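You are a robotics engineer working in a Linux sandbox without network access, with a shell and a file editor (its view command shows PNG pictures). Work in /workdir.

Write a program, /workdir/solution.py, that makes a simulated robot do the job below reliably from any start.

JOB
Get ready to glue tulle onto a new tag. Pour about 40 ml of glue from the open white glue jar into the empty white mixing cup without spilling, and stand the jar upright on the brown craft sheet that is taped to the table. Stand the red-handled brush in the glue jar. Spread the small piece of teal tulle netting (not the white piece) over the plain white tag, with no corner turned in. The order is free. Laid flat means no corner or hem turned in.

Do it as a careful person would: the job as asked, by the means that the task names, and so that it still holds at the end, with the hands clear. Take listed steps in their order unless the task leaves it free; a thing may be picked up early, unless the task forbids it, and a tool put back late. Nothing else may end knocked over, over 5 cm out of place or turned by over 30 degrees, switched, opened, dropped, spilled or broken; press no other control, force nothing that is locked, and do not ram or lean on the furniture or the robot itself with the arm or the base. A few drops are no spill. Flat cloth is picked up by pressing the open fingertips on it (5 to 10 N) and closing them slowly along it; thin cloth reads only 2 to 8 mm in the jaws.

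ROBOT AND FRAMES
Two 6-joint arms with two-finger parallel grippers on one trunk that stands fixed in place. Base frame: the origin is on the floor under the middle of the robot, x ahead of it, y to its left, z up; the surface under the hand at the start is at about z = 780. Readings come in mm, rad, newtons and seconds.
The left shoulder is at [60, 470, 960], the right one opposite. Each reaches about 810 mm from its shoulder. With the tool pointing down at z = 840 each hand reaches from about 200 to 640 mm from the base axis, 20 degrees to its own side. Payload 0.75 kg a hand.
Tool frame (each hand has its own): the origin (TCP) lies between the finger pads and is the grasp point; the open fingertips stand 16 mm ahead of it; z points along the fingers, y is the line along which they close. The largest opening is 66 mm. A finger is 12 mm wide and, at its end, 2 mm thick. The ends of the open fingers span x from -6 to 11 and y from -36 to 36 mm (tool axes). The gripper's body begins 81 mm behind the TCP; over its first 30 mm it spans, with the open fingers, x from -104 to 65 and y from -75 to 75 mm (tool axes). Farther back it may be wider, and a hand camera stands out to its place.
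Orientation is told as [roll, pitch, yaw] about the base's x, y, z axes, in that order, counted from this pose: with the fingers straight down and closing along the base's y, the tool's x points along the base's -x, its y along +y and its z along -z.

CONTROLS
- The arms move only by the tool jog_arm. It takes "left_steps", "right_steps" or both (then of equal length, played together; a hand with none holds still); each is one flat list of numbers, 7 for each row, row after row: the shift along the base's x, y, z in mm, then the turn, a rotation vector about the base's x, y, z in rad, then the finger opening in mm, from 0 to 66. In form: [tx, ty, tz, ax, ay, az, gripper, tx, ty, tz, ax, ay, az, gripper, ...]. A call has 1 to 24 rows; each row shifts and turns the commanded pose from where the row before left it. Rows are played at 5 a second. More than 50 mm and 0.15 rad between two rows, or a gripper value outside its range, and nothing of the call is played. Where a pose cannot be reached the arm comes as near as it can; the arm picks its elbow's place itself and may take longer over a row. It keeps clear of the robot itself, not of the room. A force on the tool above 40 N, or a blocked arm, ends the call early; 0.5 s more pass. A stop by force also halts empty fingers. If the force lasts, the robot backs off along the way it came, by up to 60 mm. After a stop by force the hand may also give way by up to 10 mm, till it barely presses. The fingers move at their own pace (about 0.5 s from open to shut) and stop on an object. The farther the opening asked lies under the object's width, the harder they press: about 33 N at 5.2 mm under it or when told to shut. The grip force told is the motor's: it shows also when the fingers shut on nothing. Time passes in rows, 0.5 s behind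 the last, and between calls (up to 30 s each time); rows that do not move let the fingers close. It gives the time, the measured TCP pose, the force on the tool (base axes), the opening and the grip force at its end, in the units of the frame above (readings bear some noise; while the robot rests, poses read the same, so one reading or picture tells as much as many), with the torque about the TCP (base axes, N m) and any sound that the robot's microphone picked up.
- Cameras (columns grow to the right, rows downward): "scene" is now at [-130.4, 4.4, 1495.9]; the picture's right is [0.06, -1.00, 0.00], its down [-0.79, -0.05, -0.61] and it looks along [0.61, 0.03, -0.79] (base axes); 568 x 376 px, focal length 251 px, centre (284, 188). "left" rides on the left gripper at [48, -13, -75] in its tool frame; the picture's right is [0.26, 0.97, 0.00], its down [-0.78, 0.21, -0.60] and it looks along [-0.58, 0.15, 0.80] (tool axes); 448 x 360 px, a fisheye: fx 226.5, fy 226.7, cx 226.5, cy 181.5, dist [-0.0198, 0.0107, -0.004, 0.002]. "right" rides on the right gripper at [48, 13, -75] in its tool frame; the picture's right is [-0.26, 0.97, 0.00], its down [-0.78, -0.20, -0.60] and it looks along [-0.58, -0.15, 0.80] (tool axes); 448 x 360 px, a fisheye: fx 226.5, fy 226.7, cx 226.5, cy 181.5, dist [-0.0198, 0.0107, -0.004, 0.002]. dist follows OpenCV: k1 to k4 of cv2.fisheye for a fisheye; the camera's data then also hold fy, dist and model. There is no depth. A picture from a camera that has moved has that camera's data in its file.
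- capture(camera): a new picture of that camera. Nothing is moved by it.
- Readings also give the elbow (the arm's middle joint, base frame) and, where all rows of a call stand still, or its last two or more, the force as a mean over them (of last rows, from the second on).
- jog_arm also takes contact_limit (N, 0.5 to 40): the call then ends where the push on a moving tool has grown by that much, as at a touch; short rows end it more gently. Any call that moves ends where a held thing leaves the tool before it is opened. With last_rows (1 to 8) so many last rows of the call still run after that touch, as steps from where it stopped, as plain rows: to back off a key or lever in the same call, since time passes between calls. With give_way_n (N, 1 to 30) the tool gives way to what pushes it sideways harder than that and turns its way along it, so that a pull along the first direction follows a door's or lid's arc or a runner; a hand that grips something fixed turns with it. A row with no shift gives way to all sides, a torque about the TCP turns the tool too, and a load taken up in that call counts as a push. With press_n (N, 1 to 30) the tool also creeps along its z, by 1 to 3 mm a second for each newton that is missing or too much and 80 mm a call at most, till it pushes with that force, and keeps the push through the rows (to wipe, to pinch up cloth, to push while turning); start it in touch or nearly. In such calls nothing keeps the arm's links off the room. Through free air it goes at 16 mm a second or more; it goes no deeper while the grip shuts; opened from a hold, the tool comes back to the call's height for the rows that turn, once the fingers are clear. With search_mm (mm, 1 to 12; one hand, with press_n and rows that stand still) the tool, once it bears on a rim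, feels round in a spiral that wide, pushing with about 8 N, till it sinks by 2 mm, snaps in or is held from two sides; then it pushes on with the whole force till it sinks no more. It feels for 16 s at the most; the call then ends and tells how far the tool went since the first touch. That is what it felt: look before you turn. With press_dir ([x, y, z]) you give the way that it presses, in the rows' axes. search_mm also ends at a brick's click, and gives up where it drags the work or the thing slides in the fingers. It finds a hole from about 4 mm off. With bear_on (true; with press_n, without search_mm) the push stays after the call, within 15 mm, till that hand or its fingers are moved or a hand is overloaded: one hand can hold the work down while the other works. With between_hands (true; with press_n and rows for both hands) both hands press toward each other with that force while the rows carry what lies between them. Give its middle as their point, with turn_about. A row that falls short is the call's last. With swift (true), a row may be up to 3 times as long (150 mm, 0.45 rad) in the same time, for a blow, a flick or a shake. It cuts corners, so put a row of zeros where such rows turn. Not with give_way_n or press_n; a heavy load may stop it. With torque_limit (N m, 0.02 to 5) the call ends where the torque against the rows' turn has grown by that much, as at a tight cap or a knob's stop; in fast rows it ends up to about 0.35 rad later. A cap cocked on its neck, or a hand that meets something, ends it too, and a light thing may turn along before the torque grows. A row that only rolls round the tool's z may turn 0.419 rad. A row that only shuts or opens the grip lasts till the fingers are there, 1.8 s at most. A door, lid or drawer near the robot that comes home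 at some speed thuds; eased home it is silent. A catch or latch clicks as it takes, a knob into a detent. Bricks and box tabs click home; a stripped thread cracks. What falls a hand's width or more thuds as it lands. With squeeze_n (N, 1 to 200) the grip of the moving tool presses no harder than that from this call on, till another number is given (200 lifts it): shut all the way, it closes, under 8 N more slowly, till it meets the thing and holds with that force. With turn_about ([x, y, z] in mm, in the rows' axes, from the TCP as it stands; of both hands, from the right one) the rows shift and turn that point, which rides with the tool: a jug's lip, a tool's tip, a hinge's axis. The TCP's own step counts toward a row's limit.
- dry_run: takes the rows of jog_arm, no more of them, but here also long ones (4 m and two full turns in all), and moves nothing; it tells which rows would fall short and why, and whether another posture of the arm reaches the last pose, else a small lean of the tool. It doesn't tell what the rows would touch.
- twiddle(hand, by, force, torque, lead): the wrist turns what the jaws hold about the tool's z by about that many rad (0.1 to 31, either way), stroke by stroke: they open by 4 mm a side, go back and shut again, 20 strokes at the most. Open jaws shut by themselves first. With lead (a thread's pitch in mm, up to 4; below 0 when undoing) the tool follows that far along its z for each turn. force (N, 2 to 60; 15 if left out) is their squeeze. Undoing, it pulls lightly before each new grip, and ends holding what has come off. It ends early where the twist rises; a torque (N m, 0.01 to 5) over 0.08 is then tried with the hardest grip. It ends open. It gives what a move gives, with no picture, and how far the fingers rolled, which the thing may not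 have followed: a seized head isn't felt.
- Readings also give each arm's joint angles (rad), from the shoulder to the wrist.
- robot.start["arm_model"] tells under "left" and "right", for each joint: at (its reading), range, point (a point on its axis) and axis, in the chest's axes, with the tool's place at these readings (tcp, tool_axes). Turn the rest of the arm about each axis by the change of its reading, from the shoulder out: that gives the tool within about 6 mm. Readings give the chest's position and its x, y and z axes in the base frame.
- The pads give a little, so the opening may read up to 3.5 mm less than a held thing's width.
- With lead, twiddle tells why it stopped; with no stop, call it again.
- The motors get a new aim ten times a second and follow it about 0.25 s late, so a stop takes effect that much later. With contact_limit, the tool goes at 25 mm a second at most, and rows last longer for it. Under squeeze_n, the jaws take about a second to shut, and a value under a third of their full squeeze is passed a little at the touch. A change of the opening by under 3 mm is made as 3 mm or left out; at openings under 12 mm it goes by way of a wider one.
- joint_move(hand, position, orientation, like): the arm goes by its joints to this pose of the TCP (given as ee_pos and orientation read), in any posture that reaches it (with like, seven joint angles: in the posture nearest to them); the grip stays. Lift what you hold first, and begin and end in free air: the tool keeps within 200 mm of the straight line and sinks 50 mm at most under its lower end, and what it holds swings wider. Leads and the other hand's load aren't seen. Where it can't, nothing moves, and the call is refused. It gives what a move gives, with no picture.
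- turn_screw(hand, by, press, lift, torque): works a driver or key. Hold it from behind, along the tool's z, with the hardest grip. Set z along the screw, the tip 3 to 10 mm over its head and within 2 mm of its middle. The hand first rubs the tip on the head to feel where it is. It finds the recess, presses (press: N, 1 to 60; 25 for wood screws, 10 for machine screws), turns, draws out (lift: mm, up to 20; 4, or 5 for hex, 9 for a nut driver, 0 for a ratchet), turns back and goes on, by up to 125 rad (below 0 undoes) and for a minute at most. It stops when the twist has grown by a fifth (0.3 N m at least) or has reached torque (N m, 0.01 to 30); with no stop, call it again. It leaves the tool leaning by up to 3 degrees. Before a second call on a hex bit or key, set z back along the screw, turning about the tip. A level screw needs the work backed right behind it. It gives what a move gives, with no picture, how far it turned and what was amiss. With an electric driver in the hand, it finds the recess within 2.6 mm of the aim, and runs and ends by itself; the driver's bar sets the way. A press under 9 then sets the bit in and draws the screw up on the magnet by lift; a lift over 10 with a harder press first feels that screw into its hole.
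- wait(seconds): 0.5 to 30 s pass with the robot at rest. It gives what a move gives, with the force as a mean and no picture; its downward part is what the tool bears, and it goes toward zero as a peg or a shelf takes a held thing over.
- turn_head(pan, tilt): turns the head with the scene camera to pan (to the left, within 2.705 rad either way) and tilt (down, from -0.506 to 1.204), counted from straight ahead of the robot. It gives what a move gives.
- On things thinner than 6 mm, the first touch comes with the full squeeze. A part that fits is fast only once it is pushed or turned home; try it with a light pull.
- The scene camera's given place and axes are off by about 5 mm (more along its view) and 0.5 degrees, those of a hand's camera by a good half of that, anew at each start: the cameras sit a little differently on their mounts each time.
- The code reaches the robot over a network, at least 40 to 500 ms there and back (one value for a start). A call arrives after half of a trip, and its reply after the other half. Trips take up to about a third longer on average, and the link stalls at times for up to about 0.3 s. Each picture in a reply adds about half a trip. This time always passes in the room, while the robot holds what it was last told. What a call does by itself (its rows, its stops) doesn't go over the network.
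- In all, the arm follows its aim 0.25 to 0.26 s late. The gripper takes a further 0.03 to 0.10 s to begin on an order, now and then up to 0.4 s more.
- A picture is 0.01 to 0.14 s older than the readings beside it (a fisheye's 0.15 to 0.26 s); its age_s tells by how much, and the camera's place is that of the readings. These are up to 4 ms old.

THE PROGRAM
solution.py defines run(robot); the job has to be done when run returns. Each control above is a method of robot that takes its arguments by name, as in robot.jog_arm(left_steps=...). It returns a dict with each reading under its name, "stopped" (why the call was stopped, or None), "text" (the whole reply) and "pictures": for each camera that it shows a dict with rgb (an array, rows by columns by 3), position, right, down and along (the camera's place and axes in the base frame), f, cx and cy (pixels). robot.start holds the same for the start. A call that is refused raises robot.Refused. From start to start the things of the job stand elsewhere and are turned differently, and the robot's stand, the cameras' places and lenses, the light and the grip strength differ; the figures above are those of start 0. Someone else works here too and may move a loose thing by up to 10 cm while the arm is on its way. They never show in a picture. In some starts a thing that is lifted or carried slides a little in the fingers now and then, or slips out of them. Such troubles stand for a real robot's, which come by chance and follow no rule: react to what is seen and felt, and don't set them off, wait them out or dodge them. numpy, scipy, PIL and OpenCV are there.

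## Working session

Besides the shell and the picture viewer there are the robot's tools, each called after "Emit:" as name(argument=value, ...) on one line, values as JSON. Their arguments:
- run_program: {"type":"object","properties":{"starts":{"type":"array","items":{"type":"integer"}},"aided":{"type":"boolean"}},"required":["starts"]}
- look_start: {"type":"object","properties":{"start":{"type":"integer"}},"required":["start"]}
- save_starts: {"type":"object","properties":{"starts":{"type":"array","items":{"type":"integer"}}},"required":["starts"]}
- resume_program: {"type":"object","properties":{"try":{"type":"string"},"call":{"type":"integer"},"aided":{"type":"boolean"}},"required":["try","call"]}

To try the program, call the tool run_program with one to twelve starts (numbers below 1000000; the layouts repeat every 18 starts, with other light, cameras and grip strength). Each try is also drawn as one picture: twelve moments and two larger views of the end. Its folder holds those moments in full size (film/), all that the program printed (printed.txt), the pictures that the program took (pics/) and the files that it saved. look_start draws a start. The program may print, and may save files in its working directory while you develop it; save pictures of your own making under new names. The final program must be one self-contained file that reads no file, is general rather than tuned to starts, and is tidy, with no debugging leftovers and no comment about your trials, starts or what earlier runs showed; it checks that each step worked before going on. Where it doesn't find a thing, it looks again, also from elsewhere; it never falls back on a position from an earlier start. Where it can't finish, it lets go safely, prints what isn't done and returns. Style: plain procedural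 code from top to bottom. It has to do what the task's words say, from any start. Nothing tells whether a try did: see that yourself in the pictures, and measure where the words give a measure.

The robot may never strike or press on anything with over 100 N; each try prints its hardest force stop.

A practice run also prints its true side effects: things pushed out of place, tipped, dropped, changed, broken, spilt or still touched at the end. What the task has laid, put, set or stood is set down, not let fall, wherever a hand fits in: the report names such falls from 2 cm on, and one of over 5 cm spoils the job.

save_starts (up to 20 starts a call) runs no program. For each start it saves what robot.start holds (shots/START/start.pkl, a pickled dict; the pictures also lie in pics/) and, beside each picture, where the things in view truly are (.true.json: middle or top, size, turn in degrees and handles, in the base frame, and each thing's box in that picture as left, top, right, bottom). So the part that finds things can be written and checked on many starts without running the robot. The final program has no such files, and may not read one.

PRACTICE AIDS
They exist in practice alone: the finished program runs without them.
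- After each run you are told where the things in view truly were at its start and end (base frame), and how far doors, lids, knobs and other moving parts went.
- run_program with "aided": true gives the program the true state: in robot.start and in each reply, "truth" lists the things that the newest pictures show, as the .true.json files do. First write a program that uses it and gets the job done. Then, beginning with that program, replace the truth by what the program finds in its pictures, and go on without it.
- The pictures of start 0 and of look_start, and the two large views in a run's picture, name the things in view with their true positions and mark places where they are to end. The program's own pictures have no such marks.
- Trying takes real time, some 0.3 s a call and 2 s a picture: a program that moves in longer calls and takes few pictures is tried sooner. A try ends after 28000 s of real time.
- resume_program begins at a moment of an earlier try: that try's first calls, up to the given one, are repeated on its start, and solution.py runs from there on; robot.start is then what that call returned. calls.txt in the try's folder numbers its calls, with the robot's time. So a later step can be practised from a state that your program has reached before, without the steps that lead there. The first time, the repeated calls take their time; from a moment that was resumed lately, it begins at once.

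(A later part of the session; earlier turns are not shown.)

```bash
cd /workdir; cat src/20_cam.py src/30_rings.py
```

```text
# ---------------------------------------------------------------- pictures

CAMERA_PLACE = {'left': np.array([48.0, -13.0, -75.0]), 'right': np.array([48.0, 13.0, -75.0])}
FINGER_OUTLINES = np.array([[[9.1, -49.2, 2], [8.6, -33.6, 16], [-1.0, -33.5, 16], [-15.2, -37.6, -3]],
                            [[9.4, 49.3, 2], [8.8, 33.7, 16], [-0.6, 33.5, 16], [-4.9, 32.8, -3]]])
GREY, BLUE, GREEN, TEAL = 0, 1, 2, 3


def overexposed(picture):
    return (picture['rgb'].max(2) > 250).mean()


def look(robot, camera, tries=3):
    """The least overexposed of a few new pictures, with its shades: log grey, blue over red, green over red and teal."""
    pictures = []
    while len(pictures) < tries and all(overexposed(picture) > 0.12 for picture in pictures):
        pictures.append(robot.capture(camera=camera)['pictures'][camera])
    picture = dict(min(pictures, key=overexposed))
    for name in ('position', 'right', 'down', 'along'):
        picture[name] = np.array(picture[name], float)
    if camera in STATE['mount']:
        picture['position'] = picture['position'] + pose(camera)[1] @ STATE['mount'][camera]
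    logs = np.log(cv2.GaussianBlur(picture['rgb'].astype(np.float32), (0, 0), 0.7) + 10)
    teal = np.log(picture['rgb'].astype(np.float32) + 10) @ np.float32([-0.7, 1.0, -0.3])
    picture['shades'] = np.dstack([logs.mean(2), logs[..., 2] - logs[..., 0], logs[..., 1] - logs[..., 0], teal])
    return picture


def project(picture, points):
    """Pixels (column, row) of points in the base frame."""
    d = np.asarray(points, float) - picture['position']
    x, y, z = d @ picture['right'], d @ picture['down'], d @ picture['along']
    if 'dist' in picture:
        off = np.hypot(x, y) + 1e-9
        angle = np.arctan2(off, z)
        scale = angle * np.polyval([*picture['dist'][::-1], 1.0], np.minimum(angle, 1.5) ** 2) / off
    else:
        scale = 1 / np.maximum(z, 1e-6)
    return np.stack([picture['cx'] + picture['f'] * x * scale,
                     picture['cy'] + picture.get('fy', picture['f']) * y * scale], -1)


def sample(picture, points, image=None):
    """The picture's shades, or an image's values, at a 2-D array of points; NaN outside the picture."""
    image = picture['shades'] if image is None else image
    pixels = project(picture, points).astype(np.float32)
    return cv2.remap(image.astype(np.float32), pixels[..., 0], pixels[..., 1], cv2.INTER_LINEAR,
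                     borderMode=cv2.BORDER_CONSTANT, borderValue=[np.nan] * 4)


def grid(middle, half, cell, across=(1, 0, 0), along=(0, 1, 0)):
    """Points of a square round `middle`: columns run `across`, rows `along`."""
    steps = np.arange(-int(half / cell), int(half / cell) + 1) * cell
    return middle + steps[None, :, None] * np.array(across) + steps[:, None, None] * np.array(along)


def on_plane(picture, points, through, normal=UP):
    """Where the lines of sight to the points cross a plane."""
    sight = points - picture['position']
    return picture['position'] + sight * ((through - picture['position']) @ normal / (sight @ normal))[..., None]


def rescaled(picture, point, scale):
    """Where a thing truly is that looks `scale` times too large when taken to be at `point`."""
    return picture['position'] + (point - picture['position']) / scale


def against_table(picture, middle):
    """The picture's shades less those of the bare table round `middle`; where it is overexposed, dark specks count as teal."""
    points, brightest = grid(np.r_[middle[:2], TABLE], 240, 4), picture['rgb'].max(2)
    seen = np.isfinite(sample(picture, points, brightest)) & (points[..., 0] < 560)
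    if seen.sum() < 100:
        return picture['shades'] * np.nan
    near, level = sample(picture, points)[seen], sample(picture, points, brightest)[seen]
    table = np.median(near[near[:, GREY] >= np.percentile(near[:, GREY], 60)], 0)
    exposed = (level < 245) & (level > 0.8 * min(np.percentile(level, 85), 245))
    if exposed.any():
        table[BLUE:] = np.median(near[exposed, BLUE:], 0)
    shades = picture['shades'] - table
    specks = cv2.morphologyEx(picture['rgb'][..., 0], cv2.MORPH_BLACKHAT, disc(3)) / 255
    shades[..., TEAL] = np.where(brightest > 250, np.clip(3 * (specks - 0.016), 0, 0.1), shades[..., TEAL])
    return shades


def on_workplace(points):
    """Whether points lie on the near part of the table, clear of the supplies along its back."""
    return (points[..., 0] > 200) & (points[..., 0] < 740)


def smooth(values, sigma):
    """A blur that leaves NaN out."""
    known = np.isfinite(values).astype(np.float32)
    total = cv2.GaussianBlur(np.nan_to_num(values).astype(np.float32), (0, 0), sigma)
    return np.where(known > 0, total / (cv2.GaussianBlur(known, (0, 0), sigma) + 1e-6), np.nan)


def patches(mask, least):
    """The connected parts of a mask with at least so many cells, the largest first."""
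    _, labels, stats, _ = cv2.connectedComponentsWithStats(mask.astype(np.uint8))
    areas = stats[:, cv2.CC_STAT_AREA]
    return [labels == k for k in np.argsort(-areas) if k and areas[k] >= least]


def disc(radius):
    return cv2.getStructuringElement(cv2.MORPH_ELLIPSE, (2 * int(radius) + 1,) * 2)


def fit_mount(picture):
    """How far the left camera sits from its given place (tool axes), by the outline of the open fingers."""
    position, axes = pose('left')
    outline = np.vstack([np.linspace(finger[k], finger[k + 1], 12) for finger in FINGER_OUTLINES for k in range(3)])
    edges = np.hypot(*np.gradient(np.log(np.minimum(cv2.GaussianBlur(picture['rgb'].mean(2), (0, 0), 1.0), 170) + 40)))
    shift = np.zeros(3)
    for reach, step in ((9, 1.0), (1, 0.2)):
        steps = np.arange(-reach, reach + step / 2, step)
        shifts = shift + np.stack(np.meshgrid(steps, steps, steps), -1).reshape(-1, 1, 3)
        scores = sample(picture, position + (outline - shifts) @ axes.T, edges).mean(1)
        shift = shifts[scores.argmax(), 0]
    return shift, scores.max()


# ---------------------------------------------------------------- finding the jar and the cup

def spokes(normal, count):
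    """Unit directions all round a normal."""
    across = unit(np.cross(normal, [0.3, 0.9, 0.1]))
    angles = np.arange(count) * 2 * np.pi / count
    return np.outer(np.cos(angles), across) + np.outer(np.sin(angles), np.cross(normal, across))


def circles(middle, radii, normal=UP, count=72):
    """Points of circles: one row for each angle, one column for each radius."""
    return middle + spokes(normal, count)[:, None, :] * np.atleast_1d(radii)[None, :, None]


def fit_rings(picture, rings, guess, search, normal=UP, allowed=None, spread=0.15):
    """Middle of concentric edges, and the share of them that shows.

    Each ring is an image that rises outward there, its radius and the slope (per mm) that counts as an edge.
    """
    cell = max(0.5, 0.8 * np.linalg.norm(guess - picture['position']) / picture['f'], search / 150)
    largest = max(ring[1] for ring in rings)
    points = grid(guess, search + 1.4 * largest, cell, *spokes(normal, 4)[:2])
    barred = np.linalg.norm(points - guess, axis=2) > search
    if allowed:
        barred |= ~allowed(points)
    slopes = []
    for image, radius, clear in rings:
        slope_y, slope_x = (np.nan_to_num(g) / cell for g in np.gradient(sample(picture, points, image)))
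        size = np.hypot(slope_x, slope_y) + clear
        slopes.append((slope_x / size, slope_y / size, radius))
    reach = int(1.35 * largest / cell)
    y, x = np.mgrid[-reach:reach + 1, -reach:reach + 1] * cell
    r = np.hypot(x, y) + 1e-6
    best = -1.0, guess
    for scale in np.exp(np.arange(-spread, spread + 0.001, 0.025)):
        score = 0
        for slope_x, slope_y, radius in slopes:
            band = np.exp(-0.5 * ((r - radius * scale) / max(0.8, cell)) ** 2)
            band /= band.sum() * len(rings)
            score = (score + cv2.filter2D(slope_x, -1, band * x / r, borderType=cv2.BORDER_CONSTANT)
                     + cv2.filter2D(slope_y, -1, band * y / r, borderType=cv2.BORDER_CONSTANT))
        score[barred] = -1
        place = np.unravel_index(score.argmax(), score.shape)
        if score[place] > best[0]:
            best = score[place], rescaled(picture, points[place], scale)
    return best[1], best[0]


def fit_edge(picture, guess, radius, search, spread, blue, sharp):
    """Middle, radius and clearness of a round edge in the level plane through `guess`.

    The outward rise of blue and any sharp step in grey count as an edge, with these weights.
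    """
    middle, directions = np.array(guess, float), spokes(UP, 120)
    for reach, span in ((search, spread), (search / 4, spread / 2), (0.4, 1)):
        margin, count = int((1.5 * reach + 3) / 0.2), int(span / 0.2)
        radii = radius + 0.2 * np.arange(-count - margin, count + margin + 1)
        polar = gaussian_filter1d(sample(picture, circles(middle, radii, UP, 120)), 1.0, 0, mode='wrap')
        slope, wide = (gaussian_filter1d(polar, sigma, 1, order=1) / 0.2 for sigma in (3.0, 10.0))
        edge = np.nan_to_num(np.tanh((blue * slope[..., BLUE] + sharp * np.nan_to_num(abs(slope - wide)[..., GREY])) / 0.04))
        shifts = grid(np.zeros(3), reach * 1.01, reach / 6).reshape(-1, 3)
        columns = np.round(shifts @ directions.T / 0.2).astype(int)[..., None] + margin + np.arange(2 * count + 1)
        scores = edge[np.arange(120)[:, None], columns].mean(1)
        best = scores.max(1).argmax()
        weights = np.maximum(scores[best] - scores[best].max() + 0.01, 0)
        middle, radius = middle + shifts[best], weights @ radii[margin:-margin] / weights.sum()
    return middle, radius, scores.max()


def fit_rim(picture, guess, search):
    """The middle of the cup's rim near a guess, and how clearly it shows."""
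    middle, radius, clear = fit_edge(picture, guess, CUP_RADIUS, search, 3.5, -1.0, 0.3)
    return rescaled(picture, middle, radius / CUP_RADIUS), clear


def fit_crust(picture, guess, normal=UP, search=4.0):
    """Middle of the beaded ring of dried glue on the jar's lip, and how clearly it stands out."""
    image = np.log(picture['rgb'].mean(2) + 25)
    radii = np.arange(15, 33, 0.15)
    middle, angles = np.array(guess, float), np.arange(256) * 2 * np.pi / 256
    across, along = spokes(normal, 4)[:2]
    for reach in (search, 1.5, 0.6):
        polar = np.nan_to_num(sample(picture, circles(middle, radii, normal, 256), image), nan=5.0)
        ripple = gaussian_filter1d(polar, 1.0, 0, mode='wrap') - gaussian_filter1d(polar, 2.0, 0, mode='wrap')
        ripple = gaussian_filter1d(np.sqrt(gaussian_filter1d(ripple ** 2, 3, 0, mode='wrap')), 1.5, 1)
        ripple /= ripple + np.percentile(ripple, 93) + 1e-9
        best = None
        for u in np.linspace(-reach, reach, 13):
            for v in np.linspace(-reach, reach, 13):
                shift = np.round((u * np.cos(angles) + v * np.sin(angles)) / 0.15).astype(int)
                columns = np.clip(np.arange(30, 90) + shift[:, None], 0, len(radii) - 1)
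                profile = np.take_along_axis(ripple, columns, 1).mean(0)
                if best is None or profile.max() > best[0].max():
                    best = profile, u, v
        profile, u, v = best
        weight = np.maximum(profile - (0.7 * profile.max() + 0.3 * np.median(profile)), 0) + 1e-9
        radius = weight @ radii[30:90] / weight.sum()
        middle = rescaled(picture, middle + u * across + v * along, radius / CRUST_RADIUS)
    return middle, profile.max() - np.median(profile)


def blueness(shades):
    """Blue over red, without the black robot and the teal things."""
    return np.where((shades[..., GREY] > -1.25) & ~(smooth(shades[..., TEAL], 2) > 0.05), shades[..., BLUE], np.nan)


def round_things(picture, near, search, other):
    """Up to two round things that aren't known to be the `other` one, each measured both as the cup and as the jar."""
    shades = against_table(picture, near)
    rim_plane, mouth_plane = (np.r_[near[:2], TABLE + height] for height in (CUP_HEIGHT, JAR_HEIGHT))
    grey = np.where(smooth(shades[..., TEAL], 4) > 0.05, np.nan, shades[..., GREY])
    blue = np.where(picture['rgb'].max(2) > 252, 0.0, blueness(shades))
    mouth_rings = [(grey, MOUTH_RADIUS, 0.03), (-np.clip(blue, -0.1, 0.15), 31.0, 0.01)]
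    rim_rings = [(-np.clip(blue, -0.03, 0.3), CUP_RADIUS, 0.01)]
    rings, guess = (rim_rings, rim_plane) if other == 'jar' else (mouth_rings, mouth_plane)
    taken = [STATE['seen'][other]['at']] if other in STATE['seen'] else []

    def allowed(points):
        free = [np.linalg.norm(points - on_plane(picture, at, guess), axis=2) > 45 for at in taken]
        return on_workplace(points) & (np.linalg.norm(points - SHOULDER['left'], axis=2) < 710) & np.all(free, 0)

    for _ in range(2):
        middle, outline = fit_rings(picture, rings, guess, search, allowed=allowed, spread=0.1)
        taken.append(middle)
        rim, clear = fit_rim(picture, on_plane(picture, middle, rim_plane), 9)
        mouth, share = fit_rings(picture, mouth_rings[:1], on_plane(picture, middle, mouth_plane), 5 + 10 * (other == 'jar'), spread=0.1)
        inner, lip = np.nan_to_num(sample(picture, circles(mouth, [18, 25.5]), shades[..., GREY])).T
        if outline > 0.28:
            yield dict(rim=rim, clear=clear, mouth=mouth, share=share, dark=np.median(lip) - np.percentile(inner, 25))


def find_cup(picture, near, search):
    """The middle of the cup's rim: a clean round edge that is bluer inside, with no dark mouth within it."""
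    for thing in round_things(picture, near, search, 'jar'):
        misfit = abs(thing['rim'][2] - TABLE - CUP_HEIGHT - 4)
        score = thing['clear'] - 0.6 * max(0, thing['dark'] - 0.4) - 0.01 * max(0, misfit - 14)
        if score > 0.36:
            return dict(at=thing['rim'], score=score)
    return None


def find_jar(picture, near, search):
    """The middle of the jar's mouth: a pale ring that is much darker inside."""
    for thing in round_things(picture, near, search, 'cup'):
        score = thing['share'] + 0.5 * (min(thing['dark'], 1.0) - thing['clear'])
        if thing['share'] > 0.45 and score > 0.58 and thing['mouth'][2] > TABLE + JAR_HEIGHT - 15:
            return dict(at=thing['mouth'], score=score)
    return None


def measure_glue(picture, rim):
    """Millilitres in the cup, from the size of the pool, whose edge climbs the cup's flaring wall."""
    _, radius, _ = fit_edge(picture, rim - 34 * UP, 29.5, 2.0, 5.0, 1.0, 0.6)
    levels = np.arange(0, CUP_DEPTH, 0.25)
    radii, height = CUP_FLOOR + CUP_FLARE * levels, (picture['position'] - rim)[2]
    volumes = np.pi * levels * (CUP_FLOOR ** 2 + CUP_FLOOR * radii + radii ** 2) / 3000
    return np.interp(radius / (height + 34), radii / (height + CUP_DEPTH - levels), volumes)
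```

```bash
cd /workdir; cat src/35_flat.py src/40_search.py
```

```text
# ---------------------------------------------------------------- finding the flat things

TAG_OUTLINE = np.array([[-66, -33], [50, -33], [66, -19], [66, 19], [50, 33], [-66, 33], [-66, -33]], float)
TAG_RING = 55.0
HANDLE_LENGTH, HEAD_LENGTH = 135.0, 50.0
SHEET_SIZE = np.array([340.0, 520.0])


def tag_contrast(picture, image, ring, angles, scales, gap):
    """How much higher an image is just inside the outlines of tags in these poses than just outside."""
    sides = [(a, b, int(np.linalg.norm(b - a) / 5)) for a, b in zip(TAG_OUTLINE[:-1], TAG_OUTLINE[1:])]
    edge = np.vstack([np.linspace(a, b, n + 2)[1:-1] for a, b, n in sides]) - [TAG_RING, 0]
    outward = np.vstack([np.tile(unit(b - a)[::-1] * [1, -1], (n, 1)) for a, b, n in sides])
    along = np.stack([np.cos(angles), np.sin(angles), 0 * angles], -1)[:, None] * np.reshape(scales, (-1, 1, 1))
    across = np.cross(UP, along)
    inner, outer = (sample(picture, np.reshape(ring, (-1, 1, 3)) + p[:, :1] * along + p[:, 1:] * across, image)
                    for p in (edge - gap * outward, edge + gap * outward))
    return np.nan_to_num(np.tanh((inner - outer) / 0.06)).mean(1)


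def find_tag(picture, near, search):
    """The white tag, by its brown ring and its outline: its middle and the direction of its length."""
    shades = against_table(picture, near)
    blue = np.where(shades[..., GREY] > -1.0, blueness(shades), np.nan)
    points = grid(np.r_[near[:2], TABLE + 1], search + 70, 1.5)
    flat = sample(picture, points, blue)
    spot = np.nan_to_num(smooth(flat, 7) - smooth(flat, 2.5)) * on_workplace(points)
    peaks = np.argwhere((spot == cv2.dilate(spot, disc(10))) & (spot > 0.04))
    angles, best = np.radians(np.arange(0, 360, 4.0)), None
    for row, column in sorted(peaks, key=lambda p: -spot[tuple(p)])[:25]:
        scores = tag_contrast(picture, blue, points[row, column], angles, 1.0, 5.0)
        if best is None or scores.max() > best[0]:
            best = scores.max(), np.r_[points[row, column], angles[scores.argmax()], 1.0]
    if best is None or best[0] < 0.3:
        return None
    fit = best[1]
    for gap, size in ((4, 2), (3, 1.5), (2, 1), (1.5, 0.6), (1.5, 0.3), (1.5, 0.15)):
        trials = fit + size * np.array(list(product((-1, 0, 1), repeat=5))) * [1, 1, 0, 0.012, 0.014]
        scores = tag_contrast(picture, blue, trials[:, :3], trials[:, 3], trials[:, 4], gap)
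        fit = trials[scores.argmax()]
    middle = rescaled(picture, fit[:3] - TAG_RING * fit[4] * heading(fit[3]), fit[4])
    lighter = tag_contrast(picture, shades[..., GREY], fit[:3], fit[3:4], fit[4], 8.0)[0]
    ring = np.median(sample(picture, circles(fit[:3], [4, 5, 6]), shades[..., GREEN]))
    return dict(at=middle, angle=fit[3], score=scores.max()) if scores.max() > 0.28 and lighter > 0.1 and ring < -0.04 else None


def find_tulle(picture, near, search):
    """The teal tulle: its middle, its area and, for each side, the outward direction and the side's middle."""
    def solid(mask):
        return cv2.morphologyEx(cv2.morphologyEx(mask.astype(np.uint8), cv2.MORPH_CLOSE, disc(3)), cv2.MORPH_OPEN, disc(5))

    shades = against_table(picture, near)
    clear = cv2.erode((shades[..., GREY] > -0.9).astype(np.uint8), disc(2)) > 0
    points = grid(np.r_[near[:2], TABLE + 2], search + 60, 1.0)
    flat = smooth(sample(picture, points, np.where(clear, shades[..., TEAL], np.nan)), 2.0)
    for rough in patches(solid(flat > 0.011) & on_workplace(points), 2400):
        strength = np.nanpercentile(flat[rough], 60)
        part = max(patches(solid(rough & (flat > 0.42 * strength)), 1), key=np.sum, default=rough)
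        whole = np.isfinite(flat[cv2.dilate(part.astype(np.uint8), disc(5)) > part]).mean()
        middle, size, angle = cv2.minAreaRect(points[part][:, :2].astype(np.float32))
        if strength > 0.018 and whole > 0.75 and 2400 < part.sum() and max(size) < 100 and middle[0] < 630 and middle[1] > -280:
            break
    else:
        return None
    middle, sides = np.r_[middle, TABLE + 2], []
    for quarter in range(4):
        outward = heading(np.radians(angle) + quarter * np.pi / 2)
        offsets = points[part] - middle
        depth = (offsets @ outward)[np.abs(offsets @ np.cross(UP, outward)) < 15]
        sides.append((outward, middle + outward * (np.percentile(depth, 97) + 1.5 if len(depth) else 0)))
    return dict(at=middle, area=float(part.sum()), sides=sides, score=whole * min(1.0, part.sum() / 4500) + strength)


def red_line(picture, points):
    """The points of a grid that show the brush's red handle and the direction of their line, or None."""
    flat = sample(picture, points) - np.nanmedian(picture['shades'], (0, 1)) * [0, 1, 1, 0]
    red = (flat[..., GREEN] < -0.52) & (flat[..., BLUE] - flat[..., GREEN] > -0.35)
    for part in patches(cv2.morphologyEx(red.astype(np.uint8), cv2.MORPH_CLOSE, disc(2)), 150):
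        middle = points[part].mean(0)
        _, spread, axes = np.linalg.svd(points[part] - middle, full_matrices=False)
        if spread[0] > 4 * spread[1]:
            cells = points[red][(np.abs((points[red] - middle) @ axes[:2].T) < [115, 7]).all(1)]
            return cells, np.linalg.svd(cells - cells.mean(0), full_matrices=False)[2][0]
    return None


def find_brush(picture, near, search):
    """The lying brush: the middle of its handle and the direction toward its bristles."""
    handle = red_line(picture, grid(np.r_[near[:2], TABLE + 5], search + 90, 1.0))
    if handle is None:
        return None
    cells, along = handle
    first, last = np.percentile((cells - cells.mean(0)) @ along, [0.2, 99.8])
    if not 0.85 < (last - first) / HANDLE_LENGTH < 1.15:
        return None
    middle = rescaled(picture, cells.mean(0) + along * (first + last) / 2, (last - first + 1) / HANDLE_LENGTH)
    return dict(at=middle, along=along * -np.sign(first + last), score=1.0)


def find_sheet(picture):
    """The middle of the craft sheet: a rectangle of its size that is redder than the table, most of all across its edges."""
    points = grid(np.array([650.0, 50.0, TABLE]), 600, 4.0)
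    flat = sample(picture, points, against_table(picture, np.array([420.0, 100.0])))
    pale = smooth(flat[..., GREEN] + 0.1 * flat[..., GREY], 1.5)
    cells, sides = (SHEET_SIZE[::-1] / 4).astype(int), []
    for axis, way in product((0, 1), (1, -1)):
        edge = uniform_filter(np.tanh(np.nan_to_num(np.gradient(pale, axis=axis)) * way / 0.01), np.where([axis, 1 - axis], cells, 1))
        sides.append(np.roll(maximum_filter1d(edge, 5, axis), -way * (cells[axis] // 2), axis))
    brown = uniform_filter(((flat[..., GREEN] < -0.04) & (flat[..., GREY] > -0.9)).astype(float), cells, mode='constant')
    score = smooth(brown * np.mean(sides, 0), 1.5)
    note('  sheet', points.reshape(-1, 3)[score.argmax()], score.max(), np.where(np.linalg.norm(points-points.reshape(-1, 3)[score.argmax()],axis=2)>90,score,0).max())  # DEV
    return points.reshape(-1, 3)[score.argmax()] if score.max() > 0.15 else None


def find_bare_spot(picture, near, search):
    """A place for the jar on the sheet, in easy reach and smooth all over a disc wider than its foot."""
    points = grid(np.r_[near[:2], TABLE], search + 55, 1.5)
    flat = sample(picture, points, against_table(picture, near))
    grey = np.where(flat[..., GREY] > -1.1, flat[..., GREY], np.nan)
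    texture = np.sqrt(smooth((smooth(grey, 0.7) - smooth(grey, 2.5)) ** 2, 3))
    foot = disc(38) / disc(38).sum()
    clutter = cv2.filter2D(np.nan_to_num(np.minimum(texture, 0.04), nan=0.04), -1, foot)
    distance = np.linalg.norm((points - SHOULDER['left'])[..., :2], axis=2)
    inside = (np.abs(points - STATE['sheet'])[..., :2] < SHEET_SIZE / 2 - 56).all(2)
    fits = inside & (clutter < 0.012) & (distance < 690)
    cost = np.where(fits, clutter + distance / 50000, np.inf)
    place = np.unravel_index(cost.argmin(), cost.shape)
    note('  clutter', clutter[place], distance[place])  # DEV
    return dict(at=points[place], score=-cost[place]) if fits.any() else None


# ---------------------------------------------------------------- looking for things

FINDERS = {'jar': find_jar, 'cup': find_cup, 'tag': find_tag, 'tulle': find_tulle, 'brush': find_brush,
           'bare spot': find_bare_spot}
SURVEY = [np.array([x, y, TABLE]) for x, y in ((360, 400), (470, 380), (470, 170), (350, 150), (400, -100))]


def sighting(hand, target, distance, axes, aside=12.0):
    """The pose with these axes in which the camera has a target `aside` degrees from the tool's z, clear of the fingers."""
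    return target - distance * (axes @ ry(-np.radians(aside)))[:, 2] - axes @ CAMERA_PLACE[hand], axes


def look_at(robot, hand, target, distance, azimuth=None):
    """A picture of a place from above, leaning no more than reach needs."""
    outward = bearing(hand, target)
    upright = attitude(outward if azimuth is None else azimuth, 0)
    views = [sighting(hand, target, distance, tipped(outward, lean) @ upright) for lean in np.radians(np.arange(0, 55, 3))]
    view = next((view for view in views if in_reach(hand, *view, 585)), views[-1])
    travel(robot, hand, *pulled_in(hand, *view), floor=min(SAFE_HEIGHT, max(view[0][2], 900.0)))
    return look(robot, hand)


def notice(name, picture, near, search):
    """Look for a thing in a picture and keep what is found."""
    found = FINDERS[name](picture, near, search)
    note('  notice', name, found and (found['at'], found['score']), compare(name, found))  # DEV
    if found:
        STATE['seen'][name] = found
    return found


def survey(robot):
    """Look over the whole workplace and keep the clearest sight of each thing."""
    pictures, shifts = [], []
    for place in SURVEY:
        pictures.append(look_at(robot, 'left', place, 330, 0.5 * bearing('left', place)))
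        shifts.append(fit_mount(pictures[-1]))
    STATE['mount']['left'] = np.median([shift for shift, _ in sorted(shifts, key=lambda shift: -shift[1])[:3]], 0)
    for name in ('jar', 'cup', 'tag', 'tulle', 'brush'):
        finds = [found for picture, place in zip(pictures, SURVEY) if (found := FINDERS[name](picture, place, 230))]
        if finds:
            STATE['seen'][name] = max(finds, key=lambda found: found['score'])
            note('  survey', name, STATE['seen'][name]['at'], [f['score'] for f in finds], compare(name, STATE['seen'][name]))  # DEV


def locate(robot, name, hand='left', azimuth=None, distance=215):
    """A close sight of a thing: where it was last seen, else round that place, else anywhere on the workplace."""
    last = STATE['seen'].get(name)
    places = [(last['at'], distance)] if last else []
    places += [(last['at'] + 70 * heading(a), 300) for a in np.radians([180, 0, 90, 270])] if last else []
    places += [(place, 330) for place in SURVEY + [np.array([380.0, -170.0, TABLE])]]
    for place, far in places:
        found = notice(name, look_at(robot, hand, place, far, azimuth), place, 150 if far == distance else 230)
        if found and (far > distance or apart(found['at'], place) > 45):
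            found = notice(name, look_at(robot, hand, found['at'], distance, azimuth), found['at'], 60)
        if found:
            return found
    raise Unfinished(f'the {name} was not found')
```

```bash
cd /workdir; cat src/50_tulle.py
```

```text
# ---------------------------------------------------------------- the tulle

ON_CLOTH, BESIDE_CLOTH = 10.5, 7.5
HOVER, DRAG_HEIGHT = 105.0, 25.0
PINCH_TO_MIDDLE, PINCH_TO_SWIVEL = 29.0, 45.0


def tips_at(point, axes):
    """The TCP that puts the lowest corner of the fingertips on a point."""
    return point - axes @ FINGERTIPS + UP * 5 * abs(axes[2, 0])


def lean_of(axes):
    return np.degrees(np.arccos(min(1.0, -axes[2, 2])))


def leaned_out(hand, point, axes):
    """Tool axes, leaned outward no more than the fingertips need to reach a point, and that lean in degrees."""
    for lean in range(45):
        leaned = tipped(bearing(hand, point), np.radians(lean)) @ axes
        if in_reach(hand, tips_at(point, leaned), leaned):
            return leaned, lean
    return leaned, np.inf


def pinch_axes(outward, hem):
    """The most upright tool axes that close across a hem with both fingertips on the table; None out of reach."""
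    for lean, way in product(np.radians(np.arange(0, 41, 2)), (1, -1)):
        axes = attitude(angle_of(outward) + way * np.pi / 2, lean)
        low = tips_at(hem, axes)
        if in_reach('left', low, axes, 585) and in_reach('left', low - HOVER * axes[:, 2], axes, 598):
            return axes
    return None


def drag_path(hem, outward, axes, middle, facing):
    """Cost and poses for drawing the pinched cloth low over the table till it lies on `middle`, its hem `facing` ahead.

    The hand turns as the trailing cloth does, so that the cloth is neither twisted nor pushed.
    """
    end = np.r_[(middle + PINCH_TO_MIDDLE * facing)[:2], hem[2]]
    shares = np.linspace(0, 1, 4 + int(apart(hem, end) / 7))[:, None]
    points = (1 - shares) ** 2 * hem + 2 * shares * (1 - shares) * (end - 0.4 * apart(hem, end) * facing) + shares ** 2 * end
    yaws, pushed = [angle_of(outward)], 0.0
    for step in np.diff(points, axis=0):
        ahead, aside, _ = rz(-yaws[-1]) @ step
        pushed += max(0.0, -ahead)
        yaws.append(yaws[-1] + aside / PINCH_TO_SWIVEL)
    forced = angle_of(rz(-yaws[-1]) @ facing)
    poses, leans = [], []
    for point, yaw in zip(points, yaws + forced * shares[:, 0] ** 2):
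        raised = point + UP * min(DRAG_HEIGHT, 16 + 0.3 * apart(point, end))
        leaned, lean = leaned_out('left', raised, rz(yaw - yaws[0]) @ axes)
        poses.append((tips_at(raised, leaned), leaned))
        leans.append(lean)
    gap = min(clearance(position - 8 * UP, leaned) for position, leaned in poses)
    turned = np.degrees(np.abs(np.diff(yaws)).sum())
    return 2 * pushed + np.degrees(abs(forced)) + 0.4 * turned + 0.5 * max(leans) + 5 * max(0, 15 - gap), poses


def plan_drag(tulle, tag):
    """Cost, side of the tulle to pinch, tool axes and final facing of the easiest drag onto the tag."""
    plans = [(np.inf, None, None, None)]
    for outward, hem in tulle['sides']:
        axes = pinch_axes(outward, hem)
        if 'hem' in STATE and outward @ STATE['hem'] < 0.7: continue  # DEV
        if axes is not None:
            awkward = 5 * max(0, 12 - clearance(tips_at(hem, axes), axes)) + 0.5 * lean_of(axes)
            for quarter, slant in product(range(4), (0, -15, 15)):
                facing = heading(tag['angle'] + np.radians(90 * quarter + slant))
                cost = drag_path(hem, outward, axes, tag['at'], facing)[0] + awkward + 0.6 * abs(slant)
                plans.append((cost, (outward, hem), axes, facing))
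    return min(plans, key=lambda plan: plan[0])


def plan_slide(tulle, tag):
    """The shift that brings the tulle well into the left hand's reach, or as near as the tag and the brush allow."""
    outline = np.linspace(TAG_OUTLINE[:-1], TAG_OUTLINE[1:], 15).reshape(-1, 2)
    obstacles = [(tag['at'] + outline @ rz(tag['angle']).T[:2], 22.0)]
    if brush := STATE['seen'].get('brush'):
        obstacles.append((brush['at'] + np.outer(np.linspace(-70, 120, 20), brush['along']), 8.0))
    square = np.array([outward for outward, _ in tulle['sides']]).T

    def gaps(shift):
        return np.array([((points - tulle['at'] - shift) @ square).max(1).min() - 36 - margin for points, margin in obstacles])

    shifts = [np.zeros(3)]
    for angle in np.radians(np.arange(75, 181, 15)):
        for length in range(20, 240, 5):
            if (gaps(length * heading(angle)) < np.minimum(gaps(0), 0)).any():
                break
            shifts.append(length * heading(angle))
    return min(shifts, key=lambda shift: max(apart(tulle['at'] + shift, SHOULDER['left']), 615) + 0.2 * np.linalg.norm(shift))


def slide_tulle(robot, shift):
    """Slide the tulle over the table under the shut fingertips of the right hand."""
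    move(robot, 'left', *pulled_in('left', pose('left')[0] + [0, 200, 60], pose('left')[1]))
    start = locate(robot, 'tulle', 'right')['at']
    axes, _ = leaned_out('right', start + shift + 50 * UP, attitude(bearing('right', start + shift), 0))
    move(robot, 'right', tips_at(start, axes) - HOVER * axes[:, 2], axes)
    found = notice('tulle', look(robot, 'right'), start, 40)
    if found:
        STATE['grip']['right'] = 0.0
        low = tips_at(np.r_[found['at'][:2], TABLE + 1] + 12 * unit(shift), axes)
        move(robot, 'right', low + 22 * UP, axes, within=3)
        touch_down(robot, 'right', low, axes, 2)
        count = int(np.linalg.norm(shift) / 7)
        jog(robot, 'right', [np.r_[shift / count, 0, 0, 0]] * count)
        move(robot, 'right', pose('right')[0] + 60 * UP, axes, step=8)
        note('  slid', shift, tuls())  # DEV
        found['at'] = found['at'] + shift
    STATE['grip']['right'] = 66.0
    park(robot, 'right')


def hem_offset(picture, hem, outward):
    """How far outward of `hem` the tulle's side runs in a picture from just above it."""
    shades = against_table(picture, hem)
    clear = cv2.erode((shades[..., GREY] > -1.0).astype(np.uint8), disc(3)) > 0
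    points = grid(hem, 28, 0.5, outward, np.cross(UP, outward))
    flat = sample(picture, points, np.where(clear, shades[..., TEAL], np.nan))
    flat = smooth(flat, 2)
    flat = np.minimum(flat, np.median(np.r_[flat[:, :45][np.isfinite(flat[:, :45])], 0.0]))
    counts, sums = np.isfinite(flat).sum(0), np.nansum(flat, 0)
    means = np.convolve(sums, np.ones(24), 'valid') / np.maximum(np.convolve(counts, np.ones(24), 'valid'), 1)
    steps = means[2:64] - means[26:88]
    note('  hem offset', steps.argmax() * 0.5 - 15.25, steps.max())  # DEV
    return steps.argmax() * 0.5 - 15.25 if steps.max() > 0.012 else None


def hover_over_hem(robot, tulle, side, axes):
    """Look at the chosen hem from above it; returns its outward direction, its middle and the tool axes for it."""
    STATE['grip']['left'] = ON_CLOTH + BESIDE_CLOTH
    travel(robot, 'left', tips_at(side[1], axes) - HOVER * axes[:, 2], axes, floor=900.0)
    nearer = notice('tulle', look(robot, 'left'), tulle['at'], 40)
    if nearer and apart(nearer['at'], tulle['at']) > 25:
        raise Unfinished('the tulle was no longer in its place')
    outward, hem = max(nearer['sides'], key=lambda other: other[0] @ side[0]) if nearer else side
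    better = pinch_axes(outward, hem)
    return outward, np.r_[hem[:2], TABLE + 1], better if better is not None and better[:, 1] @ axes[:, 1] > 0.9 else axes


def pinch_hem(robot, outward, hem, axes):
    """Pinch up a hem with one finger on the cloth and one beside it, setting the fingers anew till they straddle it."""
    straddle = tips_at(-outward * (ON_CLOTH - BESIDE_CLOTH) / 2, axes)
    for _ in range(3):
        move(robot, 'left', hem + straddle + 22 * UP, axes, step=15, within=2)
        offset = hem_offset(look(robot, 'left'), hem, outward)
        if offset is None:
            raise Unfinished('the tulle was no longer in its place')
        hem = hem + offset * outward
        if abs(offset) < 5:
            break
    aim = hem + straddle - 1.5 * heading(bearing('left', hem))
    for attempt in range(3):
        touch_down(robot, 'left', aim, axes, 2)
        hem[2] = (pose('left')[0] - straddle)[2]
        hem = hem + (hem_offset(look(robot, 'left'), hem, outward) or 0.0) * outward
        miss = pose('left')[0] - straddle - hem
        note('  down', miss @ outward, miss @ np.cross(UP, outward), hem[2], tuls())  # DEV
        if attempt == 2 or -2.0 < miss @ outward < 2.5:
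            break
        aim = hem + straddle - 0.7 * (pose('left')[0] - aim) * [1, 1, 0]
        move(robot, 'left', pose('left')[0] + 35 * UP, axes, step=8)
        move(robot, 'left', aim + 15 * UP, axes, within=2)
    width = STATE['grip']['left']
    work_fingers(robot, 'left', [width] * 3 + [*np.repeat(np.arange(width - 4, 2, -4), 2), 0, 0, 0], 3)
    note('PINCH', opening('left'), ON_CLOTH - miss @ outward, 'lean', lean_of(axes), tuls())  # DEV
    hold('left', 'tulle', 0.35)


def tulle_is_spread(robot):
    """Whether the tulle lies open over the tag."""
    STATE['grip']['left'] = 66.0
    place = STATE['seen']['tag']['at']
    picture = look_at(robot, 'left', place, 165)
    tag = notice('tag', picture, place, 60) or STATE['seen']['tag']
    tulle = notice('tulle', picture, place, 90)
    note('RESULT', tuls(), true_offset())  # DEV
    if not tulle:
        return False
    along, across = rz(-tag['angle'])[:2] @ (tulle['at'] - tag['at'])
    share = tulle['area'] / STATE['tulle area']
    note('SPREAD', along, across, share)  # DEV
    return abs(along) < 28 and abs(across) < 16 and share > 0.8


def spread_tulle(robot):
    """Pinch the tulle by a hem, draw it onto the tag and let go just above the tag."""
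    STATE['grip']['left'] = 66.0
    tag = locate(robot, 'tag', distance=190)
    tulle = locate(robot, 'tulle', azimuth=np.radians(-80))
    STATE.setdefault('tulle area', tulle['area'])
    cost, side, axes, facing = plan_drag(tulle, tag)
    if (side is None or lean_of(axes) > 19 or cost > 70) and (shift := plan_slide(tulle, tag)).any():
        slide_tulle(robot, shift)
        tulle = locate(robot, 'tulle', azimuth=np.radians(-80))
        cost, side, axes, facing = plan_drag(tulle, tag)
    if side is None:
        raise Unfinished('the tulle is out of reach')
    note('plan', cost, side[0], lean_of(axes), facing, tulle['area'], tuls())  # DEV
    outward, hem, axes = hover_over_hem(robot, tulle, side, axes)
    pinch_hem(robot, outward, hem, axes)
    _, poses = drag_path(pose('left')[0] - tips_at(np.zeros(3), axes), outward, axes, tag['at'], facing)
    move(robot, 'left', *poses[0], step=6)
    note('  lifted', pose('left')[0] - poses[0][0], tuls())  # DEV
    for first in range(1, len(poses), 10):
        follow(robot, 'left', poses[first:first + 10])
    position, axes = poses[-1]
    move(robot, 'left', position - 8 * UP + 2 * facing, axes, step=3, within=2)
    note('  laid', tuls(), reading('left_contact_force'))  # DEV
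    release(robot, 'left', [6, 12, 18, 24, 24])
    move(robot, 'left', pose('left')[0] + 50 * UP, axes, step=6)
    if not tulle_is_spread(robot):
        raise Unfinished("the tulle doesn't lie open over the tag")
```

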